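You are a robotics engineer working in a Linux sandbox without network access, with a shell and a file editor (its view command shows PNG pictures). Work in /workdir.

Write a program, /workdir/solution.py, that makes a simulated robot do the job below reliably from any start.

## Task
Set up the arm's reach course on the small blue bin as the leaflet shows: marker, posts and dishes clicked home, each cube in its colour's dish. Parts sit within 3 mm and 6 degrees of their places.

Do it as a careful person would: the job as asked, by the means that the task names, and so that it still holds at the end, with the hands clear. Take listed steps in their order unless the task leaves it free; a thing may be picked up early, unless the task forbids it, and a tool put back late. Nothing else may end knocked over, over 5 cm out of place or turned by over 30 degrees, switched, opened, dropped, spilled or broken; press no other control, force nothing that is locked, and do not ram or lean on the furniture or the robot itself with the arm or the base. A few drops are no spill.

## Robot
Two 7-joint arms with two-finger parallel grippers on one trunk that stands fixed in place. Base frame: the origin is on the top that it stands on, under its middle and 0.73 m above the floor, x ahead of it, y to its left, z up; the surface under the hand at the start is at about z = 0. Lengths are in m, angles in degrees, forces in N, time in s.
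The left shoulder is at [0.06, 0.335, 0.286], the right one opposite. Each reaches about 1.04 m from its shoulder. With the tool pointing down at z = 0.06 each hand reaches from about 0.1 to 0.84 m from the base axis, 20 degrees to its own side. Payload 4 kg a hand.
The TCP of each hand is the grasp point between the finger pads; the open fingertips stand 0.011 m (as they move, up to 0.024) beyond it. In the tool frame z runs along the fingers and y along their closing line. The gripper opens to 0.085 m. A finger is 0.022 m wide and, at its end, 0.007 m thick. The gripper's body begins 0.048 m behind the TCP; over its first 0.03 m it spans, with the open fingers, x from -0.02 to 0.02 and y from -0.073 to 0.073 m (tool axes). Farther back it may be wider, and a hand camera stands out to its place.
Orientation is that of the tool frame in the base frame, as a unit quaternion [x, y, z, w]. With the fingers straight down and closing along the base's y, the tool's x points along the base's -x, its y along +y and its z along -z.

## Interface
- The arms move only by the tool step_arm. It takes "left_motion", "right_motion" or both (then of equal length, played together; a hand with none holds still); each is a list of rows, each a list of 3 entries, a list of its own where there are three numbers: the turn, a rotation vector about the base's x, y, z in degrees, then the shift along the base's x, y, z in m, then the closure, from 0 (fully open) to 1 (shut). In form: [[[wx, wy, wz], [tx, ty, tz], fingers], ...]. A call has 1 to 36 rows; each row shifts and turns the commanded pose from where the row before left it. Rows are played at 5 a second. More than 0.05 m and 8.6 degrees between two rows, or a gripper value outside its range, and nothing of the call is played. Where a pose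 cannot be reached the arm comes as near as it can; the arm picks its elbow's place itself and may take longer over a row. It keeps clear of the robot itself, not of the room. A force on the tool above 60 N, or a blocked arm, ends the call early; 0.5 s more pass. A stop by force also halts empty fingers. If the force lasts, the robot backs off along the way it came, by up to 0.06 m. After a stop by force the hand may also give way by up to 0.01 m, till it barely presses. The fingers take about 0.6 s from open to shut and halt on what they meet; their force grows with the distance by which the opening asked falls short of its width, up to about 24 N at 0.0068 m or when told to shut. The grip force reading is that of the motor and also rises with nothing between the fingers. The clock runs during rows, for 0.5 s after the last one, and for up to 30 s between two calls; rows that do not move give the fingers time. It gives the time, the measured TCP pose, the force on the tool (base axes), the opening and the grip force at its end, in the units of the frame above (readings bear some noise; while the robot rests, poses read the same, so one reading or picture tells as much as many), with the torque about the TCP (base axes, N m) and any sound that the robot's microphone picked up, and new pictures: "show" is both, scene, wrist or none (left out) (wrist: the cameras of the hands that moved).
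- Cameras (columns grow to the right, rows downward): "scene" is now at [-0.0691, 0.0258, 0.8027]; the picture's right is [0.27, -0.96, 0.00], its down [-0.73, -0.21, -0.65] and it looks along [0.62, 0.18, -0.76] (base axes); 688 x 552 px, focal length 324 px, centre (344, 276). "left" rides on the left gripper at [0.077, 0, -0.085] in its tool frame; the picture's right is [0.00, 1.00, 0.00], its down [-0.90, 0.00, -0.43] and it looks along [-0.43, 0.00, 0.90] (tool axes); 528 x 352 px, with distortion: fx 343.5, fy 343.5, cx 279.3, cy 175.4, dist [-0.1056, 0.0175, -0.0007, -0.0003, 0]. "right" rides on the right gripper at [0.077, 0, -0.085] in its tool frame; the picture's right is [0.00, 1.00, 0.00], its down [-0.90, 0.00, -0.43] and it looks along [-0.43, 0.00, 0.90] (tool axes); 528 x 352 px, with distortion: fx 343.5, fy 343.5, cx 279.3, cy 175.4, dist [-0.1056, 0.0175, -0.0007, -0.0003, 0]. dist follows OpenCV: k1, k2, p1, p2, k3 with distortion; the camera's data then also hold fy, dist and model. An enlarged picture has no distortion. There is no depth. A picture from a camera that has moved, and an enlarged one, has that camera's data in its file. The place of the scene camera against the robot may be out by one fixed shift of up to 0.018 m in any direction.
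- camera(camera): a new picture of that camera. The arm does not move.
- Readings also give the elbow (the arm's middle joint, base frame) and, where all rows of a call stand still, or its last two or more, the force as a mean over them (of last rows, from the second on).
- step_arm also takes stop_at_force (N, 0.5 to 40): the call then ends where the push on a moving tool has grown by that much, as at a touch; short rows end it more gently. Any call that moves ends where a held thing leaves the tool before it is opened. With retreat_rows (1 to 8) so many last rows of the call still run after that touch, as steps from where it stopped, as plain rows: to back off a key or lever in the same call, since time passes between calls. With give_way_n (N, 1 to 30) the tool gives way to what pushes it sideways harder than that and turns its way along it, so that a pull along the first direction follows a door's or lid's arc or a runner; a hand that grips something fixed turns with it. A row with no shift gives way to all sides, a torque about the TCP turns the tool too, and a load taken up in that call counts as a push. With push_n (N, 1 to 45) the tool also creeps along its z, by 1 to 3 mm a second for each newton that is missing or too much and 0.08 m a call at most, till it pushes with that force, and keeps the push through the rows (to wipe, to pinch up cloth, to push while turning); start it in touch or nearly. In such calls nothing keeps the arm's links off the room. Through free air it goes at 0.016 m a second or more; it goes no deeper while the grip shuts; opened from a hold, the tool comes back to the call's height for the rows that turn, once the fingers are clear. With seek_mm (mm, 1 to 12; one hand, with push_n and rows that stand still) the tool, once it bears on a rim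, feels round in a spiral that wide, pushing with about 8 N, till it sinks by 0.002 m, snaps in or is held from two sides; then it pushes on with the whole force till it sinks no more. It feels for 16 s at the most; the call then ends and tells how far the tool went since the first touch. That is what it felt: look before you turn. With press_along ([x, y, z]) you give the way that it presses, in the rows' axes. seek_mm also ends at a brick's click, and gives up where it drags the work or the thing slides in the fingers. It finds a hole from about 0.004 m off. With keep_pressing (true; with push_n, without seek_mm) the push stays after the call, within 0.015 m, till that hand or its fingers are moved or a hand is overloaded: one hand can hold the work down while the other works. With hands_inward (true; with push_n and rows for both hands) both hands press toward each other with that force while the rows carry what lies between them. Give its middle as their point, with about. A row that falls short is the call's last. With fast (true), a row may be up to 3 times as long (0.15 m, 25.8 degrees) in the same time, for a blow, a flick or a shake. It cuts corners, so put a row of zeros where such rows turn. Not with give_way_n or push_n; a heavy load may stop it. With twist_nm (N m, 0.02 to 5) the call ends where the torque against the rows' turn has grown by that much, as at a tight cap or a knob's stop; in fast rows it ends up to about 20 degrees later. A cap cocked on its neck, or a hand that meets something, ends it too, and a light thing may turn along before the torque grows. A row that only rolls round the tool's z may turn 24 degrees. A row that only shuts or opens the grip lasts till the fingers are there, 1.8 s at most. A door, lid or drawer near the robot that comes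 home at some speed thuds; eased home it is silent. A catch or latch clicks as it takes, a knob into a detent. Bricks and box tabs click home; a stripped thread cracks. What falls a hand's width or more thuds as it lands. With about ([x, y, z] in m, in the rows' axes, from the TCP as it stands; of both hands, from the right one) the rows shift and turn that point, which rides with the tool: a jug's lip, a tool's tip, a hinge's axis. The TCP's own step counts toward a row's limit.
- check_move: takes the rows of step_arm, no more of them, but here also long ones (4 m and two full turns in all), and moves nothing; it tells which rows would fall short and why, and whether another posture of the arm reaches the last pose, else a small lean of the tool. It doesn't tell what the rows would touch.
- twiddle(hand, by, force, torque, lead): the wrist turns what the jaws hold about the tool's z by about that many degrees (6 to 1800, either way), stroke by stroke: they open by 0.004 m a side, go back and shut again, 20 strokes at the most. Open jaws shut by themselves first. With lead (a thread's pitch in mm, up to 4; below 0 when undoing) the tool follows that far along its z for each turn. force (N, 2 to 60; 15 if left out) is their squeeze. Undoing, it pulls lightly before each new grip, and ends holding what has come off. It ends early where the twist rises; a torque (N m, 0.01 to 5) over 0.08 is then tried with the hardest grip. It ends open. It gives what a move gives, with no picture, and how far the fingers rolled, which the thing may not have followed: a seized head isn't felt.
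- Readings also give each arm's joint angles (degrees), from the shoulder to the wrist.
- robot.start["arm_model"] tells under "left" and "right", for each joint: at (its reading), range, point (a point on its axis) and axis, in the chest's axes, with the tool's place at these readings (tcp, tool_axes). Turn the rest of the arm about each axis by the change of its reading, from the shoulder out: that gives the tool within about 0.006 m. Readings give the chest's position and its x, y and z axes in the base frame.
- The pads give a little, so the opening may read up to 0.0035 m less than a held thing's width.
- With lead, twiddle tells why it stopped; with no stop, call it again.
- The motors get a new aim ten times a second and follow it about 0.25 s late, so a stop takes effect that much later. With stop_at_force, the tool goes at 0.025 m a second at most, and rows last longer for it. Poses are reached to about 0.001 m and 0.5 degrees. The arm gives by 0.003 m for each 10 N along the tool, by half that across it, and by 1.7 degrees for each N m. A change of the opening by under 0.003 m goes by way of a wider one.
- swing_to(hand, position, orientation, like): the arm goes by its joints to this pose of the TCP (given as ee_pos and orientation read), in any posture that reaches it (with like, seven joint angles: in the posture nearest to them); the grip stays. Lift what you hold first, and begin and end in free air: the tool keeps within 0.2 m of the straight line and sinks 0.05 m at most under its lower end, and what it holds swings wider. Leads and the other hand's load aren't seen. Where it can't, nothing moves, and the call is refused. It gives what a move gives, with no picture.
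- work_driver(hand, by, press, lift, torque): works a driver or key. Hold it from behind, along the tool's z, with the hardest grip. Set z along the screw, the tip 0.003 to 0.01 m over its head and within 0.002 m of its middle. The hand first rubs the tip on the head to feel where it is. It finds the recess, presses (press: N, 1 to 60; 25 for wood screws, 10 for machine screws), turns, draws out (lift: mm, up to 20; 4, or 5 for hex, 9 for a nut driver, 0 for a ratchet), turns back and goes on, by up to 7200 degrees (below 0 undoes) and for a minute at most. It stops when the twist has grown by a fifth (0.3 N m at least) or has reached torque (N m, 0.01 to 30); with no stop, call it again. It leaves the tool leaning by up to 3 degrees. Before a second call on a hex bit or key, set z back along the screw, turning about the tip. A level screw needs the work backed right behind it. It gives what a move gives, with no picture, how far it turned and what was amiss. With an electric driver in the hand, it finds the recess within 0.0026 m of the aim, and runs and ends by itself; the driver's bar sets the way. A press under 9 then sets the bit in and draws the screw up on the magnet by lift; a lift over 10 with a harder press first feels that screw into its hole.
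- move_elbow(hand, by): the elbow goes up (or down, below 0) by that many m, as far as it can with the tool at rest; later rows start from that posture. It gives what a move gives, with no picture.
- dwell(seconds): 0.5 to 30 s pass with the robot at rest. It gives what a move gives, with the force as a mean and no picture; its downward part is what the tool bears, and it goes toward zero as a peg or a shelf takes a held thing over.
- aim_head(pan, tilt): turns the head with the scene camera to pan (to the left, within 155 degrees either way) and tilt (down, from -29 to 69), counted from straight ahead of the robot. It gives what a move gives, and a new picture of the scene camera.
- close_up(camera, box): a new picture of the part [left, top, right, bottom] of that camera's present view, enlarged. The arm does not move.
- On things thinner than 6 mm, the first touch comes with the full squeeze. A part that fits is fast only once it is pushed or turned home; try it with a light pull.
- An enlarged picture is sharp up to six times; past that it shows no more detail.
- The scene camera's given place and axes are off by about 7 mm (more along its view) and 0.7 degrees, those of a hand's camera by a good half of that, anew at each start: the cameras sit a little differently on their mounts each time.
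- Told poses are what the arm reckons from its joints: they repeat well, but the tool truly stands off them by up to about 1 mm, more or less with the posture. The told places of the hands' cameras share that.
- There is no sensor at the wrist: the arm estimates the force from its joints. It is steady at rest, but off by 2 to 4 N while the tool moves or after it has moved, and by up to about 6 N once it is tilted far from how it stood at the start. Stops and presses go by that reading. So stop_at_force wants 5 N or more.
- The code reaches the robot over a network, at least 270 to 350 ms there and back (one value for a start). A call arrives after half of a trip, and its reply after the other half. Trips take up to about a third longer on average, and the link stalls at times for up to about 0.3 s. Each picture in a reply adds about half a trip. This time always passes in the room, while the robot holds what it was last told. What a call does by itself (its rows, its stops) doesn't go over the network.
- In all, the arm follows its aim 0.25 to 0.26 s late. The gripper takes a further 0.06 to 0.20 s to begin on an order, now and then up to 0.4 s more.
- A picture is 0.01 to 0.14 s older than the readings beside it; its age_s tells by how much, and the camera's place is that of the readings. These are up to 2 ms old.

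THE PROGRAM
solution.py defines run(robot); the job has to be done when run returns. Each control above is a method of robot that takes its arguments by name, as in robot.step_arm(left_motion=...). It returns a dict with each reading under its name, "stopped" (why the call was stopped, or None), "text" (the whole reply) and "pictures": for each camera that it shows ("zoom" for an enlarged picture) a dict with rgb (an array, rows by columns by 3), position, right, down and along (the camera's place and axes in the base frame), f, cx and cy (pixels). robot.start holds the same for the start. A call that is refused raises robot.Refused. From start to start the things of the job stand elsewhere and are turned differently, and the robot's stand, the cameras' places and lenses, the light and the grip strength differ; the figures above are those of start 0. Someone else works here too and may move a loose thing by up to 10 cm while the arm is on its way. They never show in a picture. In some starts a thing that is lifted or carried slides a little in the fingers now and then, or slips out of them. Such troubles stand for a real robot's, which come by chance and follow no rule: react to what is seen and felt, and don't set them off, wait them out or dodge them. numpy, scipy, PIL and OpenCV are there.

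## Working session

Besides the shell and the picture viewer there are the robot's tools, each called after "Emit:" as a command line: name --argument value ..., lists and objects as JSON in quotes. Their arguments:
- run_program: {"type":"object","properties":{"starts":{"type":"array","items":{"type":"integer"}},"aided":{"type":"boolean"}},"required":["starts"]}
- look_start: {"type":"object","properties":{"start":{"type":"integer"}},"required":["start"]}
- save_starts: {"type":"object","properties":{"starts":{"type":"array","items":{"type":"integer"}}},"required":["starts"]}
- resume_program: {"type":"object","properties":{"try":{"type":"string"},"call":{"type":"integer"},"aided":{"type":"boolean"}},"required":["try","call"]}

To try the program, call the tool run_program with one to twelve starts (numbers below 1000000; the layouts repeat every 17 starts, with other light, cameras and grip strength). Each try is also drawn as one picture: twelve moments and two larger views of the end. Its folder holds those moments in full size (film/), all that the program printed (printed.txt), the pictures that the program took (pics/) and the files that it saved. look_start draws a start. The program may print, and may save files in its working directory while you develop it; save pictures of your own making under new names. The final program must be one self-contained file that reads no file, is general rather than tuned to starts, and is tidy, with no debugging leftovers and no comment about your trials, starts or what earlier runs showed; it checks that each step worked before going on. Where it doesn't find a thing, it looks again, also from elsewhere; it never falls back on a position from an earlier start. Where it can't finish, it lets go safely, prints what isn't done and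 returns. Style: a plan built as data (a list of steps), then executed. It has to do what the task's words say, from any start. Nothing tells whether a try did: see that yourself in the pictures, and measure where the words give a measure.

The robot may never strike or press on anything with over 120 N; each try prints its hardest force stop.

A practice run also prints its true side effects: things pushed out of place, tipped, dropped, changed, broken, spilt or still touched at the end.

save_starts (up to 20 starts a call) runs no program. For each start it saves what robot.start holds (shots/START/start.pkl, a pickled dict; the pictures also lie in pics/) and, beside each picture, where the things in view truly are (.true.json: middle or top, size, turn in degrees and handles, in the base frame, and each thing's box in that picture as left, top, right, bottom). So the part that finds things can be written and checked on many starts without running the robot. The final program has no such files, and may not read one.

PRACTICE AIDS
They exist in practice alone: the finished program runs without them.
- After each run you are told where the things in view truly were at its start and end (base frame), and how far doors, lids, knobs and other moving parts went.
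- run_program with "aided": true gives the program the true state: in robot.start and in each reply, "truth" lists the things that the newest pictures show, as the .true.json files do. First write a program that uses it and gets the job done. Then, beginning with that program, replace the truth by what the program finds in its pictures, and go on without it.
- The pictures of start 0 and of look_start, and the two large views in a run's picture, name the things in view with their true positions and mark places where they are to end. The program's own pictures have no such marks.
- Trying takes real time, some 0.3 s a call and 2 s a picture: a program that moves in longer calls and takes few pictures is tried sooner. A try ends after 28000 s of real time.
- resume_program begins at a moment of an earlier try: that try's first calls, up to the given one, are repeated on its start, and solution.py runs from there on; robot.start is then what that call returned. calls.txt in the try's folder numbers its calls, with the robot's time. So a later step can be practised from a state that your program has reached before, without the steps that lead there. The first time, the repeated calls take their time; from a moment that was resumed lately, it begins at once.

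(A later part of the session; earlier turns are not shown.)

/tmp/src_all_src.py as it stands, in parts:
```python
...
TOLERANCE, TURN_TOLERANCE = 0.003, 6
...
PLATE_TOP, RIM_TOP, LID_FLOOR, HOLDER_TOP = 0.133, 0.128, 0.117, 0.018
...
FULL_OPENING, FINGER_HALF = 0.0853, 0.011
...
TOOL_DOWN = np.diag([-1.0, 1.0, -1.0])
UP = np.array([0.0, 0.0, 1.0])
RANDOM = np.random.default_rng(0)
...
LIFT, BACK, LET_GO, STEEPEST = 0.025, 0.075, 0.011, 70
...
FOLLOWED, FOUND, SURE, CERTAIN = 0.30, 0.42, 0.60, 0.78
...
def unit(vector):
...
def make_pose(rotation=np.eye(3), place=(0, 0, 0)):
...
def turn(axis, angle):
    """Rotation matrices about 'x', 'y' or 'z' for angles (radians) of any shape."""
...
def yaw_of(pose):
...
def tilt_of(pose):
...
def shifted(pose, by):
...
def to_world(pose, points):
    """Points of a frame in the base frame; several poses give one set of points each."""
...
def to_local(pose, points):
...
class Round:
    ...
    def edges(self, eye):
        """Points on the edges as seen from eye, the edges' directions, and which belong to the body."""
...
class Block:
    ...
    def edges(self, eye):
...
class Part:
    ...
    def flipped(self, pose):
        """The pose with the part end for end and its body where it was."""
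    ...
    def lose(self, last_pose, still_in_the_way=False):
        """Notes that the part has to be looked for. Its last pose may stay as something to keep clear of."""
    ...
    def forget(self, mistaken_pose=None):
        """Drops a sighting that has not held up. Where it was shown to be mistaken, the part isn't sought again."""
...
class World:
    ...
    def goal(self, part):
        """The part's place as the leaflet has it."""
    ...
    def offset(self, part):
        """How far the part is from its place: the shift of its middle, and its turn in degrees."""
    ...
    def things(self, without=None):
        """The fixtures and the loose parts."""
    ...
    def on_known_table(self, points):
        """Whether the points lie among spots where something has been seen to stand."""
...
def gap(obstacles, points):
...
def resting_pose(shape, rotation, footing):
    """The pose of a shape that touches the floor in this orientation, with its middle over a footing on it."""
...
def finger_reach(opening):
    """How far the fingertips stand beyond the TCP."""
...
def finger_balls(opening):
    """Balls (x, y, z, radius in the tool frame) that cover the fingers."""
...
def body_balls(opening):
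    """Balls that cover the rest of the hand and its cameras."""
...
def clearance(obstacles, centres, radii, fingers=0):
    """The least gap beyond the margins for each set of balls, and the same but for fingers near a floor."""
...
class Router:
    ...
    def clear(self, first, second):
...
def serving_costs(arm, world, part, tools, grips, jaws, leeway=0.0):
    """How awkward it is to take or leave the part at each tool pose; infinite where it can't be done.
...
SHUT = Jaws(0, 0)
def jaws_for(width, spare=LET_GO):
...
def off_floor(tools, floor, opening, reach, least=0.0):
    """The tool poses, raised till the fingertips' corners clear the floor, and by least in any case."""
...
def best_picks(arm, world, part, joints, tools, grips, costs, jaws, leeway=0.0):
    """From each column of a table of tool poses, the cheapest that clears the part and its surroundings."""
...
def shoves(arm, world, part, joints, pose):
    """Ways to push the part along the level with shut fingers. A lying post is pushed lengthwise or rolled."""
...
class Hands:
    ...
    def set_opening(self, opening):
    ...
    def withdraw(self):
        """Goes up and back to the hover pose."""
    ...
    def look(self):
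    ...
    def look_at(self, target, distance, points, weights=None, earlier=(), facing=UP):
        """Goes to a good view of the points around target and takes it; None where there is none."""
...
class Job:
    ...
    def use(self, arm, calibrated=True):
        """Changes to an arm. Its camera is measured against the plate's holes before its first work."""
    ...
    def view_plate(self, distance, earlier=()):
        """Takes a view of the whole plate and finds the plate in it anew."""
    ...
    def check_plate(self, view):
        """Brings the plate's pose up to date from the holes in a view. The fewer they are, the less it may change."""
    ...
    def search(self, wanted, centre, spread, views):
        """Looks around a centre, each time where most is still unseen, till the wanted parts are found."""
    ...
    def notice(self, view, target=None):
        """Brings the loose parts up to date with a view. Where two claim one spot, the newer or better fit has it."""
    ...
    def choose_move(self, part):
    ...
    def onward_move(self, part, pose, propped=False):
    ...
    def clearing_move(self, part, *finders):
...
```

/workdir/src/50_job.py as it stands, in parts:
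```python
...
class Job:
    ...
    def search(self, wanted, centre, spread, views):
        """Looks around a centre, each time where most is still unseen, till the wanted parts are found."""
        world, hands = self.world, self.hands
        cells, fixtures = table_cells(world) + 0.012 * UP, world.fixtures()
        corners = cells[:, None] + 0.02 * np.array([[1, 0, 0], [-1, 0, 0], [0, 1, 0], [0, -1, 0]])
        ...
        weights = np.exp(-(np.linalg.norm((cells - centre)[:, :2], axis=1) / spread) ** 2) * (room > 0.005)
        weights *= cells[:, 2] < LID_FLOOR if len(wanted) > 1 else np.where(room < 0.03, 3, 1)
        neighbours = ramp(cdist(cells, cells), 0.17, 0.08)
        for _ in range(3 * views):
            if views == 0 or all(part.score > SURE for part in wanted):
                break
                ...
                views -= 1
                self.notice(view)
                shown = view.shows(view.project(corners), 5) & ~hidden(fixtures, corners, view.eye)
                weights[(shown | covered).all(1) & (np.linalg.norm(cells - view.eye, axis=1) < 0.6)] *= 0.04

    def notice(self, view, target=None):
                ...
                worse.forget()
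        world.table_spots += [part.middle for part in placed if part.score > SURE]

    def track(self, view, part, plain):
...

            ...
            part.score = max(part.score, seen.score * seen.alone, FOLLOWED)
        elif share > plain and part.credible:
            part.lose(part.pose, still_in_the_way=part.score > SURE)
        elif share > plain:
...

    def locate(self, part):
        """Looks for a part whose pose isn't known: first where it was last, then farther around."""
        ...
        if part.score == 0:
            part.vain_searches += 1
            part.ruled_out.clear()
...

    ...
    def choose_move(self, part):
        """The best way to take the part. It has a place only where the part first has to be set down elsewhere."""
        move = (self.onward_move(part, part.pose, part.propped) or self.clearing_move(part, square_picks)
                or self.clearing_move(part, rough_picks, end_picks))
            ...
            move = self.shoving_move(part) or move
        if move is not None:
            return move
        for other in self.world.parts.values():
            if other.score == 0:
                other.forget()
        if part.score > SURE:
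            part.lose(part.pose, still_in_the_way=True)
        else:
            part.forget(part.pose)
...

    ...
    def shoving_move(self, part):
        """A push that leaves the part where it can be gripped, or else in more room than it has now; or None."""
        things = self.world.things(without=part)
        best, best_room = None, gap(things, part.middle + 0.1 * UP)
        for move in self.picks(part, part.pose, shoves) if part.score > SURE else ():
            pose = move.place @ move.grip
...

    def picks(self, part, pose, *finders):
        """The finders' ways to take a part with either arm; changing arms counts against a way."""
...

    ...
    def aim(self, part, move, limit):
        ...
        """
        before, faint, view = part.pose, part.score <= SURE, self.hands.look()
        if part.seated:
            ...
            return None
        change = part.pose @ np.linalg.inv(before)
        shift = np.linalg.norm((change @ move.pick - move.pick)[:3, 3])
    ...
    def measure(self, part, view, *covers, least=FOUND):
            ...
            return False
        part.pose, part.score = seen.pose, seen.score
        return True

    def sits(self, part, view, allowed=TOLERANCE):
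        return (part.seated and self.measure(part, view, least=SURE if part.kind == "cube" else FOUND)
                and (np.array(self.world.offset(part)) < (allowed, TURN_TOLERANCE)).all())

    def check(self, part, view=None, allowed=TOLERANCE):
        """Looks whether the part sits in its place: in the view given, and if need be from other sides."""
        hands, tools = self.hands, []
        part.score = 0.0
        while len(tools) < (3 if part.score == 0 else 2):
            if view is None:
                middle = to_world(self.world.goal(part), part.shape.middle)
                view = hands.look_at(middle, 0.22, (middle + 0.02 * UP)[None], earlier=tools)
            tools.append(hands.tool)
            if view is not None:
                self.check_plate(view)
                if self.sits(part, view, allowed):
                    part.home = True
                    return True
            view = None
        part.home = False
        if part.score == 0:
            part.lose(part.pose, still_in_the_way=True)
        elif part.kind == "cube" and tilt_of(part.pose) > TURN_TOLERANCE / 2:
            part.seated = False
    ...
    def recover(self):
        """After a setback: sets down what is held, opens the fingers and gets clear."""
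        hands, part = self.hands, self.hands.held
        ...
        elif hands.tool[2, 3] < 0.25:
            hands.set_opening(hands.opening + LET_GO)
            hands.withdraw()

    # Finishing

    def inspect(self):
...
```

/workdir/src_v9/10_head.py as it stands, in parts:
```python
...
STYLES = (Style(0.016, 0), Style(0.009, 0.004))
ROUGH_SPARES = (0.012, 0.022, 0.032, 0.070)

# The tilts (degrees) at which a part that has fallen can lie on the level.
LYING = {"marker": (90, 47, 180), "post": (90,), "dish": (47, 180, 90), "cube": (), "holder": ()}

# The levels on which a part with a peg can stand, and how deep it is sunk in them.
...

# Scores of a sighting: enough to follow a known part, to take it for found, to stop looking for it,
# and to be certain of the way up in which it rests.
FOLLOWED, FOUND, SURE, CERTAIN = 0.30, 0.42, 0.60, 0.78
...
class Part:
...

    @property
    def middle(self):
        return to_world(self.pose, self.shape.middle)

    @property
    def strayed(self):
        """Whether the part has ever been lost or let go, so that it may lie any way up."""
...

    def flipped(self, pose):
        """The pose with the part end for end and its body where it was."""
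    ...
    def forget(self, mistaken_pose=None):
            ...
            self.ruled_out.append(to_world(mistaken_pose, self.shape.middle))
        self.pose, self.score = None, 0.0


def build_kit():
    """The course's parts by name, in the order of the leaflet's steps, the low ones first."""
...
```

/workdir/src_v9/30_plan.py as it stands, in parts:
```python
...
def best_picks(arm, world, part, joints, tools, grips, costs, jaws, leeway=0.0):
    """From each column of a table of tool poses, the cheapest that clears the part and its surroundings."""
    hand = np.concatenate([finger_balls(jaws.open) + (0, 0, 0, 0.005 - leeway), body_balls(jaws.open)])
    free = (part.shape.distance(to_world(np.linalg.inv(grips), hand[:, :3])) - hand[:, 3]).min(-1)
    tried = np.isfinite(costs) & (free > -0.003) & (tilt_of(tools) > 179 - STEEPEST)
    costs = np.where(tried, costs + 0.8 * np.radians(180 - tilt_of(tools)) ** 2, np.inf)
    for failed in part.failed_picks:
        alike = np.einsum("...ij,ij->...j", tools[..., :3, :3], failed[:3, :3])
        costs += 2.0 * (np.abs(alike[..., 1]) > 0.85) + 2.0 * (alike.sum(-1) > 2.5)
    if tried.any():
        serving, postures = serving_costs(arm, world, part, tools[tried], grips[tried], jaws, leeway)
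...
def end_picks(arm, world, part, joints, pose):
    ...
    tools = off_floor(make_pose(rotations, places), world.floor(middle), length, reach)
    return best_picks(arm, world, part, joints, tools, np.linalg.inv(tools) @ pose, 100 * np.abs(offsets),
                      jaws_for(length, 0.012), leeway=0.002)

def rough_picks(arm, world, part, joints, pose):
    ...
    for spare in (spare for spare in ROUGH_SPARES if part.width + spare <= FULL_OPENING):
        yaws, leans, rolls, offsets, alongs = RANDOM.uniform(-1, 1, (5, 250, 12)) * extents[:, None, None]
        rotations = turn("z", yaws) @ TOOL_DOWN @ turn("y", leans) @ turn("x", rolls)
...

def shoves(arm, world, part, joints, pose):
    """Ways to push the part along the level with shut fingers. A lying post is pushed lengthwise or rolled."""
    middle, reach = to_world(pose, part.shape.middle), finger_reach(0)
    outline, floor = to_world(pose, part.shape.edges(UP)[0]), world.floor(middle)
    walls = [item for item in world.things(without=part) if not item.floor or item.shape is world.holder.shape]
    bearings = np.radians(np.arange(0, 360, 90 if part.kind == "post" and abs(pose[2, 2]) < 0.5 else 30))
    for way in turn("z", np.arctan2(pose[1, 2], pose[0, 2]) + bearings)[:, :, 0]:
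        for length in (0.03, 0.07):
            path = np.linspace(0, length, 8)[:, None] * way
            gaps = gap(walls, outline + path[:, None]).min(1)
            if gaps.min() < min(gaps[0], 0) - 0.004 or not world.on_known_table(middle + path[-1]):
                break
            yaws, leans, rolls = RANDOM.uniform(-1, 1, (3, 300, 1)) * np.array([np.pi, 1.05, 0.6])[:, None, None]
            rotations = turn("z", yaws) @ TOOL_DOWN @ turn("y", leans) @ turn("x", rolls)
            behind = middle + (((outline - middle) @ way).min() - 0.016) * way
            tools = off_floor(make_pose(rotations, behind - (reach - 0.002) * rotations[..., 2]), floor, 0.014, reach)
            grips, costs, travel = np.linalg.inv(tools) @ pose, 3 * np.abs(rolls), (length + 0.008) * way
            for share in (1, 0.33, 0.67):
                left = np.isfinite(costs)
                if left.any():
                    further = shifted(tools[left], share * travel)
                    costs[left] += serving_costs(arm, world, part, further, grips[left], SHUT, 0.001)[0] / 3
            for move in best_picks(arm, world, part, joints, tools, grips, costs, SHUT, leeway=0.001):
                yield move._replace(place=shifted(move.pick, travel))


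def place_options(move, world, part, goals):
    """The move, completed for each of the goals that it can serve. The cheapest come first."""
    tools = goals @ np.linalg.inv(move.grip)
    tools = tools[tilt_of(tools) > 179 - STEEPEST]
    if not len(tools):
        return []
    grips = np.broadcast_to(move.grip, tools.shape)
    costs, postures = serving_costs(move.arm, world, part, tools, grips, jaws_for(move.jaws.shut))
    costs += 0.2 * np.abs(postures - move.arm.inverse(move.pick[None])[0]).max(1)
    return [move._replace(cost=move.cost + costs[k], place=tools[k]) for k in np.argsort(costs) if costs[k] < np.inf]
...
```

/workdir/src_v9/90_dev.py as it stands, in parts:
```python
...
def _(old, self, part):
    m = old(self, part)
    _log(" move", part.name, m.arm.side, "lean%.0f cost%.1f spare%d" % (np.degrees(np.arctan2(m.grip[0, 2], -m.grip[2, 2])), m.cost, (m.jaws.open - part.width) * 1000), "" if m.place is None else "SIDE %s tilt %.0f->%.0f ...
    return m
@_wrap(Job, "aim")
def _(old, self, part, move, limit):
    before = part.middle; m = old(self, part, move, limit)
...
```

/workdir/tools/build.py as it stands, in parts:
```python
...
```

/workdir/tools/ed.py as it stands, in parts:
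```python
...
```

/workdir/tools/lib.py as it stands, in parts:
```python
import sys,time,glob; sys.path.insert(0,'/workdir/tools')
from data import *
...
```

```bash
cd /workdir; cat > /tmp/e10.py <<'EOF'
import sys; sys.path.insert(0,'/workdir/tools')
from ed import *
# ---- head
span(H, '''    @property
    def credible(self):''', '''    def flipped(self, pose):''', '''    @property
    def sure(self):
        """Whether the sighting is good enough for a grip."""
        return self.score >= SURE

''')
sub(H, '''        self.pose, self.score = None, 0.0


def build_kit''', '''        self.pose, self.score, self.seated = None, 0.0, False


def build_kit''')
sub(H, '''# Scores of a sighting: enough to follow a known part, to take it for found, to stop looking for it,
# and to be certain of the way up in which it rests.''', '''# Scores of a sighting: enough to follow a known part, to take it for found, to reach for it,
# and to be certain of it and of the way up in which it rests.''')
# ---- job
sub(J, '''        """Looks around a centre, each time where most is still unseen, till the wanted parts are found."""
        world, hands = self.world, self.hands
''', '''        """Looks around a centre, each time where most is still unseen, till the wanted parts are found."""
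        world, hands, target = self.world, self.hands, wanted[0] if len(wanted) == 1 else None
''')
sub(J, '''weights *= cells[:, 2] < LID_FLOOR if len(wanted) > 1 else np.where(room < 0.03, 3, 1)''',
       '''weights *= cells[:, 2] < LID_FLOOR if target is None else np.where(room < 0.03, 3, 1)''')
sub(J, '''all(part.score > SURE for part in wanted)''', '''all(part.sure for part in wanted)''')
sub(J, '''                self.notice(view)
                shown''', '''                self.notice(view, target)
                if target is not None and 0 < target.score < CERTAIN:
                    self.confirm(target)
                shown''')
sub(J, '''for part in placed if part.score > SURE]''', '''for part in placed if part.sure]''')
sub(J, '''        elif share > plain and part.credible:
            part.lose(part.pose, still_in_the_way=part.score > SURE)''', '''        elif share > plain and part.sure:
            part.lose(part.pose, still_in_the_way=True)''')
span(J, '''    def locate(self, part):''', '''            part.vain_searches += 1''', '''    def confirm(self, part):
        """Takes closer looks at a doubtful sighting. It holds if one of them agrees with it, or else is dropped."""
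        pose, propped, middle, tools = part.pose, part.propped, part.middle, []
        for distance in (0.22, 0.28, 0.34):
            part.pose, part.propped, part.score = pose, propped, FOLLOWED
            view = self.hands.look_at(middle, distance, (middle + 0.005 * UP)[None], earlier=tools)
            if view is not None:
                tools.append(self.hands.tool)
                self.notice(view, part)
                if part.score > CERTAIN or (part.score > FOUND and np.linalg.norm(part.middle - middle) < 0.015):
                    part.score = max(part.score, SURE)
                    return
        part.forget(pose if tools else None)

    def locate(self, part):
        """Makes sure of a part's pose. If that isn't known, it looks where the part was last, then farther around."""
        if 0 < part.score < SURE:
            self.confirm(part)
        if not part.sure and part.strayed:
            self.search([part], part.last_place, 0.15, 6)
        for arm in sorted(self.hands.arms, key=lambda arm: arm is not self.hands.arm):
            if not part.sure and part.vain_searches < 4:
                self.use(arm)
                self.search([part], self.world.plate[:3, 3], 0.45, 10)
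        if not part.sure:
''')
span(J, '''        move = (self.onward_move(part, part.pose, part.propped) or''', '''        if move is not None:
            return move
        for other''', '''        move = self.onward_move(part, part.pose, part.propped) or self.clearing_move(part, square_picks)
        if move is None:
            move = self.clearing_move(part, rough_picks, end_picks)
            if move is None or move.cost > AWKWARD:
                move = self.shoving_move(part) or move
''')
sub(J, '''        if part.score > SURE:
            part.lose(part.pose, still_in_the_way=True)
        else:''', '''        if part.score > CERTAIN:
            part.lose(part.pose, still_in_the_way=True)
        else:''')
sub(J, '''self.picks(part, part.pose, shoves) if part.score > SURE else ():''', '''self.picks(part, part.pose, shoves):''')
span(J, '''        before, faint, view = part.pose''', '''        change = part.pose @''', '''        before, view = part.pose, self.hands.look()
        if part.strayed:
            self.check_plate(view)
        self.notice(view, part)
        if not part.sure:
            part.failed_picks.append(move.pick)
            return None
''')
sub(J, '''        part.pose, part.score = seen.pose, seen.score
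        return True
''', '''        part.pose, part.score = seen.pose, max(seen.score, SURE)
        return True
''')
span(J, '''    def sits(self, part, view''', '''            part.lose(part.pose, still_in_the_way=True)
        elif part.kind == "cube"''', '''    def sits(self, part, view, allowed=TOLERANCE):
        """Whether the part is within the allowed shift of its place; None if the view doesn't show it seated."""
        if part.seated and self.measure(part, view, least=SURE if part.kind == "cube" else FOUND):
            return bool((np.array(self.world.offset(part)) < (allowed, TURN_TOLERANCE)).all())
        return None

    def check(self, part, view=None, allowed=TOLERANCE):
        """Looks whether the part sits in its place: in the view given, and if need be from other sides."""
        hands, tools, verdicts = self.hands, [], []
        while True not in verdicts and len(tools) < (2 if False in verdicts else 3):
            if view is None:
                middle = to_world(self.world.goal(part), part.shape.middle)
                view = hands.look_at(middle, 0.22, (middle + 0.02 * UP)[None], earlier=tools)
            tools.append(hands.tool)
            if view is not None:
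                self.check_plate(view)
                verdicts.append(self.sits(part, view, allowed))
            view = None
        part.home = True in verdicts
        if part.home:
            return True
        if False not in verdicts:
''')
sub(J, '''        """After a setback: sets down what is held, opens the fingers and gets clear."""''',
       '''        """After a setback: sets down what is held, opens the fingers, gets clear and looks if the bin has moved."""''')
sub(J, '''            hands.set_opening(hands.opening + LET_GO)
            hands.withdraw()
''', '''            hands.set_opening(hands.opening + LET_GO)
            hands.withdraw()
        if hands.arm.calibrated:
            self.check_plate(self.view_plate(0.36))
''')
sub(H, '''ROUGH_SPARES = (0.012, 0.022, 0.032, 0.070)
''', '''ROUGH_SPARES = (0.012, 0.022, 0.032, 0.070)

# The cost of a rough grip beyond which the part is rather pushed out of its corner first.
AWKWARD = 11
''')
# ---- plan
sub(P, '''        costs += 2.0 * (np.abs(alike[..., 1]) > 0.85) + 2.0 * (alike.sum(-1) > 2.5)
''', '''        near = np.linalg.norm((tools - failed)[..., :3, 3], axis=-1) < 0.035
        costs += near * (2.0 * (np.abs(alike[..., 1]) > 0.85) + 2.0 * (alike.sum(-1) > 2.5))
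''')
sub(P, '''    return best_picks(arm, world, part, joints, tools, np.linalg.inv(tools) @ pose, 100 * np.abs(offsets),
                      jaws_for(length, 0.012), leeway=0.002)''', '''    costs = 100 * np.abs(offsets) + AWKWARD * (length + 0.012 > FULL_OPENING)
    return best_picks(arm, world, part, joints, tools, np.linalg.inv(tools) @ pose, costs, jaws_for(length, 0.012),
                      leeway=0.002)''')
span(P, '''def shoves(''', '''def place_options''', '''def shoves(arm, world, part, joints, pose):
    """Ways to push the part along the level with shut fingers, each as far as there is room.

    A lying post is pushed lengthwise, rolled, or pushed along the bin's side, which then guides it.
    """
    middle, reach = to_world(pose, part.shape.middle), finger_reach(0)
    outline, floor = to_world(pose, part.shape.edges(UP)[0]), world.floor(middle)
    walls = [item for item in world.things(without=part) if not item.floor or item.shape is world.holder.shape]
    bearings = yaw_of(world.plate) + np.radians(np.arange(0, 360, 30))
    if part.kind == "post" and abs(pose[2, 2]) < 0.5:
        bearings = np.append(bearings[3::6], np.arctan2(pose[1, 2], pose[0, 2]) + np.radians([0, 90, 180, 270]))
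    extents = np.array([np.pi, 1.05, 0.6, 0.006])
    for way, aside, _ in turn("z", bearings).swapaxes(1, 2):
        yaws, leans, rolls, offsets = RANDOM.uniform(-1, 1, (4, 500, 1)) * extents[:, None, None]
        rotations = turn("z", yaws) @ TOOL_DOWN @ turn("y", leans) @ turn("x", rolls)
        rear = outline[outline @ way < (outline @ way).min() + 0.002].mean(0)
        tips = np.append(rear[:2], middle[2]) - 0.017 * way + offsets[..., None] * aside
        tools = off_floor(make_pose(rotations, tips - (reach - 0.002) * rotations[..., 2]), floor, 0.014, reach)
        grips, costs = np.linalg.inv(tools) @ pose, 3 * np.abs(rolls) + 150 * np.abs(offsets)
        for length in np.arange(0.03, 0.28, 0.04):
            path = np.linspace(0, length, 15)[:, None] * way
            gaps = gap(walls, outline + path[:, None]).min(1)
            if gaps.min() < min(gaps[0], 0) - 0.008 or not world.on_known_table(middle + path[-1]):
                break
            for travel in (length - 0.011, length + 0.009):
                left = np.isfinite(costs)
                further = shifted(tools[left], travel * way)
                costs[left] += serving_costs(arm, world, part, further, grips[left], SHUT, 0.001)[0] / 8
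            moves = best_picks(arm, world, part, joints, tools, grips, costs, SHUT, leeway=0.001)
            if not moves:
                break
            yield moves[0]._replace(place=shifted(moves[0].pick, travel * way))


''')
EOF
python3 /tmp/e10.py && grep -n "credible\|score > SURE\|score <= SURE" src/*.py; cat tools/lib.py | head -30; OMP_NUM_THREADS=1 python3 /tmp/t2.py
```

```text
src/50_job.py:481:            if seen.score > SURE:
import sys,time,glob; sys.path.insert(0,'/workdir/tools')
from data import *
SRC=''.join(open(f).read()+'\n' for f in sorted(glob.glob('/workdir/'+os.environ.get('SRC','src')+'/[1-5]*.py')))
open('/tmp/src_all_'+os.environ.get('SRC','src')+'.py','w').write(SRC)
exec(compile(SRC,'/tmp/src_all_'+os.environ.get('SRC','src')+'.py','exec'))
def truth_of(T,part):
    k=part.kind
    c=[t for t in T if t['name'].endswith(k)]
    if k=='post': c=[t for t in c if abs(t['size'][2]-part.shape.height)<0.002]
    return c
29 [-0.0023  0.0006 -0.0024 -0.0078 -0.0047 -0.0001  0.0009] [0.59126502 0.23088344 0.133     ] [9, 11, 16, 23, 29, 32, 35, 38, 41, 44, 46, 49, 53, 56, 59, 63] True
[('post holder', 0.73, [0.443, 0.153, 0.009], 0), ('start marker', 0.86, [0.364, -0.049, 0.021], 0), ('yellow post', 0.92, [0.58, 0.035, 0.026], 0), None, ('orange post', 0.87, [0.366, 0.24, 0.046], 0), ('pink post', 0.93, [0.442, 0.154, 0.053], 0), ('yellow dish', 0.88, [0.625, 0.435, 0.02], 0), ('green dish', 0.85, [0.756, 0.45, 0.02], 0), ('orange dish', 0.94, [0.549, 0.524, 0.02], 0), ('pink dish', 0.96, [0.718, 0.325, 0.02], 0), ('yellow cube', 0.93, [0.842, 0.317, 0.016], 0), ('green cube', 0.96, [0.638, 0.543, 0.016], 0), ('orange cube', 0.96, [0.706, 0.499, 0.016], 0), ('pink cube', 0.56, [0.685, 0.619, 0.016], 0)]
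130 (array([-0.1144,  0.0625, -0.1255]), 90, array([ 0.28, -0.96,  0.  ])) [0.81 1.   1.  ] False
 holder [-0.159  0.051 -0.124]
   square_picks 0 [] 0.1
   rough_picks 0 [] 4.7
   end_picks 0 [] 0.5
   shoves 0 [] 2.4
133 (array([-0.114 ,  0.0624, -0.1255]), 90, array([ 0.28, -0.96,  0.  ])) [0.8 1.  1. ] False
135 (array([-0.1139,  0.0626, -0.1255]), 90, array([ 0.28, -0.96,  0.  ])) [0.76 1.   1.  ] False
170 (array([-0.11  ,  0.0782, -0.1255]), 90, array([ 0.37, -0.93,  0.  ])) [0.76 1.   1.  ] False
 holder [-0.16   0.051 -0.124]
   square_picks 0 [] 0.1
   rough_picks 0 [] 4.3
   end_picks 0 [] 0.4
   shoves 3 [('l', np.float64(6.4), 56, [-0.0, 0.039, 0.0]), ('l', np.float64(7.1), 56, [-0.0, 0.079, 0.0]), ('l', np.float64(7.8), 56, [0.0, 0.119, 0.0])] 1.8
173 (array([-0.11  ,  0.078 , -0.1255]), 90, array([ 0.37, -0.93,  0.  ])) [0.79 1.   1.  ] False
```

```bash
cd /workdir; cat tools/t_alley.py; echo; cat tools/t_why.py | head -50; cat tools/data.py
```

```text
"""t_alley.py layouts names [e] : which finder gets a post out from beside the bin"""
import sys; sys.path.insert(0,'/workdir/tools')
from t_why import *
rng=np.random.default_rng(0)
def rolled(W,p,ang,y,dirn):
    hx=to_local(W.plate,W.holder.pose[:3,3])[0]; x=(hx+0.024-0.09)/2; last=None
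    R=W.plate[:3,:3]@turn('z',np.radians(90+ang))@turn('y',np.pi/2)
    for k in range(80):
        c=to_world(W.plate,[x+dirn*k*0.001,y,0]); c[2]=0; pose=resting_pose(p.shape,R,c)
        if gap(W.things(without=p),to_world(pose,p.shape.edges(UP)[0])).min()<0: break
        last=pose
    return last
for s in eval(sys.argv[1]):
  for name in sys.argv[2].split(','):
    J,k=setup(s,name+' post'); W=J.world; H=J.hands; p=W.parts[name+' post']
    W.table_spots += [*to_world(W.plate, [(x * 0.08, y * 0.14, 0) for x in (-1, 1) for y in (-1, 1)]), *(arm.shoulder for arm in H.arms)]
    for q in W.parts.values():
        if q.kind=="post" and q is not p and len(sys.argv)>3: q.pose=W.goal(q); q.home=True
    out=[]; t0=time.time()
    for ang in (0,15,30,45,70):
      o=''
      for y,dirn in ((-0.1,1),(0.0,1),(0.1,1),(0.03,-1)):
        pose=rolled(W,p,ang*rng.choice([-1,1])+180*rng.integers(2),y,dirn)
        if pose is None: o+='-'; continue
        p.pose=pose; p.score=.9; r='X'
        if J.onward_move(p,pose): r='o'
        else:
          for f in ((square_picks,),(rough_picks,end_picks)):
            m=J.clearing_move(p,*f)
            if m: r=f[0].__name__[0] if m.jaws.shut<0.02 else 'h' if m.jaws.shut<p.shape.height-.01 else 'e'; break
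        o+=r
      out.append(o)
    print(s,name,round(to_local(W.plate,W.holder.pose[:3,3])[0],3),' '.join(out),'%.0fs'%(time.time()-t0),flush=True)

import sys; sys.path.insert(0,'/workdir/tools')
from lib import *
class R: Refused=KeyError
def setup(s,upto=None):
    d=pickle.load(open(f'/workdir/shots/{s}/start.pkl','rb')); r=R(); r.start=d
    J=Job(r); W=J.world; H=J.hands; A=layout(s); W.stay_high=False
    g=lambda n:[t for t in A if n in t['name']]
    pl=g('peg plate')[0]; W.plate=level_pose(*pl['centre'][:2],PLATE_TOP,np.radians(pl['yaw']))
    if g('leaflet'): t=g('leaflet')[0]; W.leaflet=level_pose(*t['centre'][:2],0,np.radians(t['yaw']))@make_pose(place=(0,-0.0965,0))
    elif s==3: W.leaflet=level_pose(-0.11,0.10,0,np.radians(90))
    else: W.leaflet=W.plate@make_pose(place=(0,0.30,-PLATE_TOP))
    if g('holder'): t=g('holder')[0]; W.holder.pose=level_pose(*t['centre'][:2],0,np.radians(t['yaw']))
    pool={k:g('target '+k) for k in('dish','cube')}
    for p in W.parts.values():
        c=(pool[p.kind] and [pool[p.kind].pop()]) if p.kind in pool else truth_of(A,p)
        if not c: continue
        t=c[0]; Rm=turn('z',np.radians(t['yaw']))@turn('y',np.radians(t['tilt']))
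        p.pose=make_pose(Rm,np.array(t['centre'])-Rm@[0,0,p.shape.height/2]); p.score=1; W.table_spots.append(p.middle)
    for a in H.arms: H.state={**H.state,a.side+'_joint angles':np.degrees(a.inverse(a.parking[None])[0][0])}
    H.arm.calibrated=True; H.select(H.arm)
    for p in W.parts.values():
        if p.name==upto: break
        if upto: p.pose=W.goal(p); p.home=True
    return J,bool(g('leaflet'))
if __name__=='__main__':
  ims=[]
  for s,n in [(3,'yellow cube'),(3,'orange cube'),(8,'orange dish'),(10,'start marker'),(13,'green cube'),(14,'orange cube'),(16,'start marker'),(16,'pink cube'),(1,'start marker')]:
    J,k=setup(s,n); W=J.world; p=W.parts[n]
    x,y=np.meshgrid(np.arange(-.2,.2,.001),np.arange(.2,-.2,-.001)); im=np.zeros(x.shape+(3,),np.uint8)
    for z in np.arange(0.005,0.3,0.01):
        pts=np.stack([x+p.middle[0],y+p.middle[1],0*x+z],-1)[::2,::2]
        m=cv2.resize(np.uint8(gap(W.obstacles()[1:],pts)<0),None,fx=2,fy=2,interpolation=0)>0
        im[m[:len(im),:len(im)]]=(90+z*550,120,255-z*800)
    picks=J.picks(p,p.pose,SQUARE_STYLES)
    print(s,n,p.middle.round(3),'leaflet known',k,'picks',[(q.arm.side[0],round(np.degrees(np.arctan2(q.grip[0,2],-q.grip[2,2]))),round(q.cost,1)) for q in picks[:6]])
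    cv2.putText(im,f'{s} {n}',(5,15),0,0.5,(255,255,255)); ims.append(im[:400,:400])
  ims.append(ims[0]*0)
  cv2.imwrite('view/a.png',np.vstack([np.hstack(ims[:5]),np.hstack(ims[5:10])]))
import pickle,json,glob,os,numpy as np,cv2
def layout(s):
    th={}
    fs=glob.glob(f'/workdir/shots/{s%17}/pics/*.true.json')
    for f in fs:
        for t in json.load(open(f))['things']: th[(t['name'],tuple(np.round(t['centre'],2)))]=t
    return list(th.values())
def hand_pics():
    for s in range(17):
        d=pickle.load(open(f'/workdir/shots/{s}/start.pkl','rb'))
        for c in('left','right'):
            yield f's{s}{c}',d['pictures'][c],json.load(open(f'/workdir/shots/{s}/pics/000_{c}.true.json'))['things']
    for f in sorted(glob.glob('/workdir/runs/008_*/v?.pkl')):
        p,t=pickle.load(open(f,'rb')); yield f[14:],p,t
```

```bash
cd /workdir; sed -i 's/extents = np.array(\[np.pi, 1.05, 0.6, 0.006\])/extents = np.array([np.pi, 1.05, 0.6, 0.008])/' src/30_plan.py
cat > tools/t_chain.py <<'EOF'
"""t_chain.py layouts names [e] : chain of choose_move for a post beside the bin"""
import sys; sys.path.insert(0,'/workdir/tools')
from t_why import *
rng=np.random.default_rng(0)
def rolled(W,p,ang,y,dirn):
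    hx=to_local(W.plate,W.holder.pose[:3,3])[0]; sg=np.sign(hx); x=sg*(abs(hx)-0.024+0.09)/2; last=None
    R=W.plate[:3,:3]@turn('z',np.radians(90+ang))@turn('y',np.pi/2)
    for k in range(80):
        c=to_world(W.plate,[x-sg*dirn*k*0.001,y,0]); c[2]=0; pose=resting_pose(p.shape,R,c)
        if gap(W.things(without=p),to_world(pose,p.shape.edges(UP)[0])).min()<0: break
        last=pose
    return last
for s in eval(sys.argv[1]):
  for name in sys.argv[2].split(','):
    J,k=setup(s,name+' post'); W=J.world; H=J.hands; p=W.parts[name+' post']
    W.table_spots += [*to_world(W.plate, [(x * 0.08, y * 0.14, 0) for x in (-1, 1) for y in (-1, 1)]), *(arm.shoulder for arm in H.arms)]
    for q in W.parts.values():
        if q.kind=="post" and q is not p and len(sys.argv)>3: q.pose=W.goal(q); q.home=True
    out=[]; t0=time.time()
    for ang,y,dirn in ((0,0.0,1),(17,0.06,1),(-17,-0.06,1),(30,0.0,1),(5,0.03,-1)):
        pose=rolled(W,p,ang+180*rng.integers(2),y,dirn)
        if pose is None: out.append('-'); continue
        o=''
        for k in range(4):
            p.pose=pose; p.score=.9
            try: m=J.choose_move(p)
            except Setback: o+='X'; break
            if m.jaws==SHUT:
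                d=(m.place-m.pick)[:3,3]; dl=d@W.plate[:3,:3]; o+='S(%d,%d|%.0f)'%(dl[0]*100,dl[1]*100,m.cost); pose=shifted(pose,d-0.009*unit(d)); continue
            up=tilt_of(m.place@m.grip)<60
            o+=('o' if up else 'e' if m.jaws.shut>0.03 else 'r')+'%.0f'%m.cost; break
        out.append(o)
    print(s,name,round(to_local(W.plate,W.holder.pose[:3,3])[0],3),' '.join(out),'%.0fs'%(time.time()-t0),flush=True)
EOF
(OMP_NUM_THREADS=1 timeout 560 python3 tools/t_chain.py "[12,0,2,4,6,8]" pink e > /tmp/c1.txt 2>&1 &) ; OMP_NUM_THREADS=1 timeout 560 python3 tools/t_chain.py "[12,1,5,7,9,11]" orange e > /tmp/c2.txt 2>&1; sleep 5; cat /tmp/c1.txt /tmp/c2.txt
```

```text
12 pink -0.159 X S(0,-3|4)S(0,-3|3)S(0,-3|3)r12 S(0,23|9)r6 - r10 68s
0 pink -0.182 X S(0,-19|2)S(-3,11|2)r6 S(0,23|3)o7 S(0,-7|2)r9 r9 75s
Traceback (most recent call last):
  File "/workdir/tools/t_chain.py", line 21, in <module>
    pose=rolled(W,p,ang+180*rng.integers(2),y,dirn)
  File "/workdir/tools/t_chain.py", line 6, in rolled
    hx=to_local(W.plate,W.holder.pose[:3,3])[0]; sg=np.sign(hx); x=sg*(abs(hx)-0.024+0.09)/2; last=None
                        ~~~~~~~~~~~~~^^^^^^
TypeError: 'NoneType' object is not subscriptable
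12 orange -0.159 S(0,-11|9)X S(0,-11|7)S(0,-3|3)r14 S(0,27|6)r7 S(0,3|9)S(0,7|6)S(0,7|10)r10 r10 94s
1 orange -0.175 S(0,-15|9)S(0,-3|10)r11 S(0,-23|4)r4 S(0,23|3)o6 r11 r11 61s
Traceback (most recent call last):
  File "/workdir/tools/t_chain.py", line 21, in <module>
    pose=rolled(W,p,ang+180*rng.integers(2),y,dirn)
  File "/workdir/tools/t_chain.py", line 6, in rolled
    hx=to_local(W.plate,W.holder.pose[:3,3])[0]; sg=np.sign(hx); x=sg*(abs(hx)-0.024+0.09)/2; last=None
                        ~~~~~~~~~~~~~^^^^^^
TypeError: 'NoneType' object is not subscriptable
```

```bash
cd /workdir; cat > /tmp/e11.py <<'EOF'
import sys; sys.path.insert(0,'/workdir/tools')
from ed import *
span(P, '''def shoves(''', '''def place_options''', '''def shoving_ways(world, part, pose):
    """The level directions in which the part can be pushed, each with the lengths for which there is room.

    A lying post is pushed lengthwise, rolled, or pushed along the bin's side, which then guides it.
    """
    middle, outline = to_world(pose, part.shape.middle), to_world(pose, part.shape.edges(UP)[0])
    walls = [item for item in world.things(without=part) if not item.floor or item.shape is world.holder.shape]
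    bearings = yaw_of(world.plate) + np.radians(np.arange(0, 360, 30))
    if part.kind == "post" and abs(pose[2, 2]) < 0.5:
        bearings = np.append(bearings[3::6], np.arctan2(pose[1, 2], pose[0, 2]) + np.radians([0, 90, 180, 270]))
    lengths = np.arange(0, 0.28, 0.01)
    for way in turn("z", bearings)[:, :, 0]:
        path = lengths[:, None] * way
        gaps = np.minimum.accumulate(gap(walls, outline + path[:, None]).min(1))
        free = (gaps > min(gaps[0], 0) - 0.008) & world.on_known_table(middle + path)
        if free[3]:
            yield way, lengths[3:][free[3:]][::4]


def shoves(arm, world, part, joints, pose):
    """Ways to push the part with shut fingers."""
    middle, outline = to_world(pose, part.shape.middle), to_world(pose, part.shape.edges(UP)[0])
    extents, reach = np.array([np.pi, 1.05, 0.6, 0.008]), finger_reach(0)
    for way, lengths in shoving_ways(world, part, pose):
        yaws, leans, rolls, offsets = RANDOM.uniform(-1, 1, (4, 100, 30)) * extents[:, None, None]
        rolls *= RANDOM.random(rolls.shape)
        rotations = turn("z", yaws) @ TOOL_DOWN @ turn("y", leans) @ turn("x", rolls)
        rear = outline[outline @ way < (outline @ way).min() + 0.002].mean(0)
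        tips = np.append(rear[:2], middle[2]) - 0.017 * way + offsets[..., None] * np.cross(UP, way)
        tools = off_floor(make_pose(rotations, tips - (reach - 0.002) * rotations[..., 2]), world.floor(middle), 0.014, reach)
        moves = best_picks(arm, world, part, joints, tools, np.linalg.inv(tools) @ pose,
                           3 * np.abs(rolls) + 150 * np.abs(offsets), SHUT, leeway=0.001)
        costs, picks, grips = (np.array([getattr(move, name) for move in moves]) for name in ("cost", "pick", "grip"))
        for length in lengths if moves else ():
            for travel in (length - 0.011, length + 0.009):
                costs += serving_costs(arm, world, part, shifted(picks, travel * way), grips, SHUT, 0.001)[0] / 8
            best = costs.argmin()
            if costs[best] < np.inf:
                yield moves[best]._replace(cost=costs[best], place=shifted(picks[best], travel * way))


''')
sub(P, '''    hand = np.concatenate([finger_balls(jaws.open) + (0, 0, 0, 0.005 - leeway), body_balls(jaws.open)])
    free = (part.shape.distance(to_world(np.linalg.inv(grips), hand[:, :3])) - hand[:, 3]).min(-1)
    tried = np.isfinite(costs) & (free > -0.003) & (tilt_of(tools) > 179 - STEEPEST)
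''', '''    hand = np.concatenate([finger_balls(jaws.open) + (0, 0, 0, 0.005 - leeway), body_balls(jaws.open)])
    free = (part.shape.distance(to_world(np.linalg.inv(grips), hand[:, :3])) - hand[:, 3]).min(-1)
    tried = np.isfinite(costs) & (free > -0.003) & (tilt_of(tools) > 179 - STEEPEST)
    hand = np.concatenate([finger_balls(jaws.open), body_balls(jaws.open)])
    for item in world.things(without=part):
        tried[tried] = clearance([item], to_world(tools[tried], hand[:, :3]), hand[:, 3])[0] > -leeway
''')
span(J, '''        things = self.world.things(without=part)
        best, best_room''', '''    def picks(self''', '''        things, around = self.world.things(without=part), turn("z", np.radians(np.arange(0, 360, 30))) @ (0.1, 0, 0.08)
        best, best_room = None, gap(things, part.middle + around).mean()
        for move in self.picks(part, part.pose, shoves):
            pose = move.place @ move.grip
            if self.picks(part, pose, square_picks):
                return move
            room = gap(things, to_world(pose, part.shape.middle) + around).mean()
            best, best_room = (move, room) if room > best_room + 0.001 else (best, best_room)
        return best

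''')
EOF
python3 /tmp/e11.py
python3 - <<'EOF'
import sys; sys.path.insert(0,'/workdir/tools')
from data import *
print([s for s in range(17) if any('holder' in t['name'] for t in layout(s))])
EOF
OMP_NUM_THREADS=1 python3 /tmp/t2.py | tail -14
```

```text
[0, 1, 6, 7, 8, 9, 10, 11, 12, 13, 14, 15, 16]
 holder [-0.159  0.051 -0.124]
   square_picks 0 [] 0.0
   rough_picks 0 [] 0.3
   end_picks 0 [] 0.0
   shoves 1 [('r', np.float64(8.6), 57, [-0.0, 0.039, 0.0])] 1.5
133 (array([-0.114 ,  0.0624, -0.1255]), 90, array([ 0.28, -0.96,  0.  ])) [0.8 1.  1. ] False
135 (array([-0.1139,  0.0626, -0.1255]), 90, array([ 0.28, -0.96,  0.  ])) [0.76 1.   1.  ] False
170 (array([-0.11  ,  0.0782, -0.1255]), 90, array([ 0.37, -0.93,  0.  ])) [0.76 1.   1.  ] False
 holder [-0.16   0.051 -0.124]
   square_picks 0 [] 0.0
   rough_picks 1 [('l', np.float64(13.5), 51, None)] 0.4
   end_picks 0 [] 0.0
   shoves 17 [('l', np.float64(3.5), 34, [0.0, -0.039, 0.0]), ('l', np.float64(3.8), 34, [-0.0, -0.079, 0.0]), ('l', np.float64(3.9), 34, [0.0, -0.119, 0.0]), ('l', np.float64(4.1), 34, [-0.0, -0.159, 0.0]), ('l', np.float64(4.3), 34, [-0.0, -0.199, 0.0]), ('l', np.float64(5.9), 55, [-0.0, 0.039, 0.0])] 1.3
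173 (array([-0.11  ,  0.078 , -0.1255]), 90, array([ 0.37, -0.93,  0.  ])) [0.79 1.   1.  ] False
```

```bash
cd /workdir; sed -i 's/RANDOM.uniform(-1, 1, (5, 250, 12))/RANDOM.uniform(-1, 1, (5, 400, 12))/' src/30_plan.py
(OMP_NUM_THREADS=1 timeout 560 python3 tools/t_chain.py "[12,0,6,8,10,14,16]" pink e > /tmp/c1.txt 2>&1 &) ; OMP_NUM_THREADS=1 timeout 560 python3 tools/t_chain.py "[12,1,7,9,11,13,15]" orange e > /tmp/c2.txt 2>&1; sleep 15; cat /tmp/c1.txt /tmp/c2.txt
```

```text
12 pink -0.159 S(0,19|9)r12 S(0,-19|4)r11 S(0,-7|11)r9 - r10 20s
0 pink -0.182 S(0,19|9)r6 S(0,11|8)S(0,3|6)r5 r11 r10 r9 30s
6 pink -0.2 S(0,19|8)r12 S(0,-19|2)r11 S(0,23|1)r11 S(0,-15|1)r6 r9 34s
8 pink -0.258 S(0,19|8)r12 S(0,-19|2)S(-5,19|2)r8 S(0,23|2)r11 r10 r7 31s
10 pink -0.181 S(0,19|12)r5 S(0,-19|3)r11 S(0,23|2)r6 S(0,-11|3)r7 r9 32s
14 pink -0.177 S(0,19|9)r12 S(0,-19|2)r11 S(0,23|2)r7 r11 r9 22s
16 pink -0.162 S(0,15|9)S(0,3|8)r8 S(0,3|6)r14 S(0,-3|7)r12 - S(0,7|4)S(0,7|9)r10 46s
12 orange -0.159 S(0,19|12)r11 S(0,-19|3)r13 S(0,23|4)r7 S(0,15|8)S(0,7|7)o5 r11 31s
1 orange -0.175 S(0,-19|8)r9 S(0,-23|2)r6 S(0,23|3)o6 r11 r10 22s
7 orange -0.151 S(0,7|9)S(0,3|7)X S(0,-23|7)r5 S(0,23|11)r7 - S(0,15|7)r10 24s
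9 orange -0.181 S(0,19|13)r11 S(0,-19|3)r12 S(0,23|2)r6 S(0,-11|1)r10 r10 32s
11 orange -0.182 S(0,19|11)r5 S(0,-19|3)r12 S(0,23|2)r11 S(0,-11|1)r8 r8 36s
13 orange -0.204 S(0,19|9)r11 S(0,-19|3)S(-6,22|3)r7 S(0,23|3)r5 S(0,-11|1)r10 r9 34s
15 orange -0.209 S(0,19|8)r11 S(0,11|7)r11 S(0,23|3)o6 S(0,-11|1)r9 r9 25s
```

```bash
cd /workdir; python3 - <<'EOF'
import sys; sys.path.insert(0,'/workdir/tools')
from ed import *
sub(P, '''        tips = np.append(rear[:2], middle[2]) - 0.017 * way + offsets[..., None] * np.cross(UP, way)
        tools = off_floor(make_pose(rotations, tips - (reach - 0.002) * rotations[..., 2]), world.floor(middle), 0.014, reach)
''', '''        tips = np.append(rear[:2], middle[2]) - 0.017 * way + offsets[..., None] * np.cross(UP, way)
        places = tips - (reach - 0.002) * rotations[..., 2]
        tools = off_floor(make_pose(rotations, places), world.floor(middle), 0.014, reach)
''')
sub(D, '''@_wrap(Job, "aim")
''', '''@_wrap(Job, "confirm")
def _(old, self, part):
    _log("  confirm?", part.name, "s%.2f" % part.score, _truth(part, part.pose)); old(self, part)
    _log("  confirm:", part.name, "s%.2f" % part.score, _truth(part, part.pose))
@_wrap(Job, "aim")
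''')
sub(D, '''"" if m.place is None else "SIDE %s''', '''"SHOVE %s" % ((m.place - m.pick)[:3, 3] @ self.world.plate[:3, :3]).round(2) if m.jaws == SHUT else "" if m.place is None else "SIDE %s''')
EOF
python3 tools/build.py; awk 'length>120' solution.py; python3 tools/unused.py; python3 tools/build.py 40 none tools/x_alley.py
```

```text
2195 lines
unused def run
edges unused local eye
2379 lines
```

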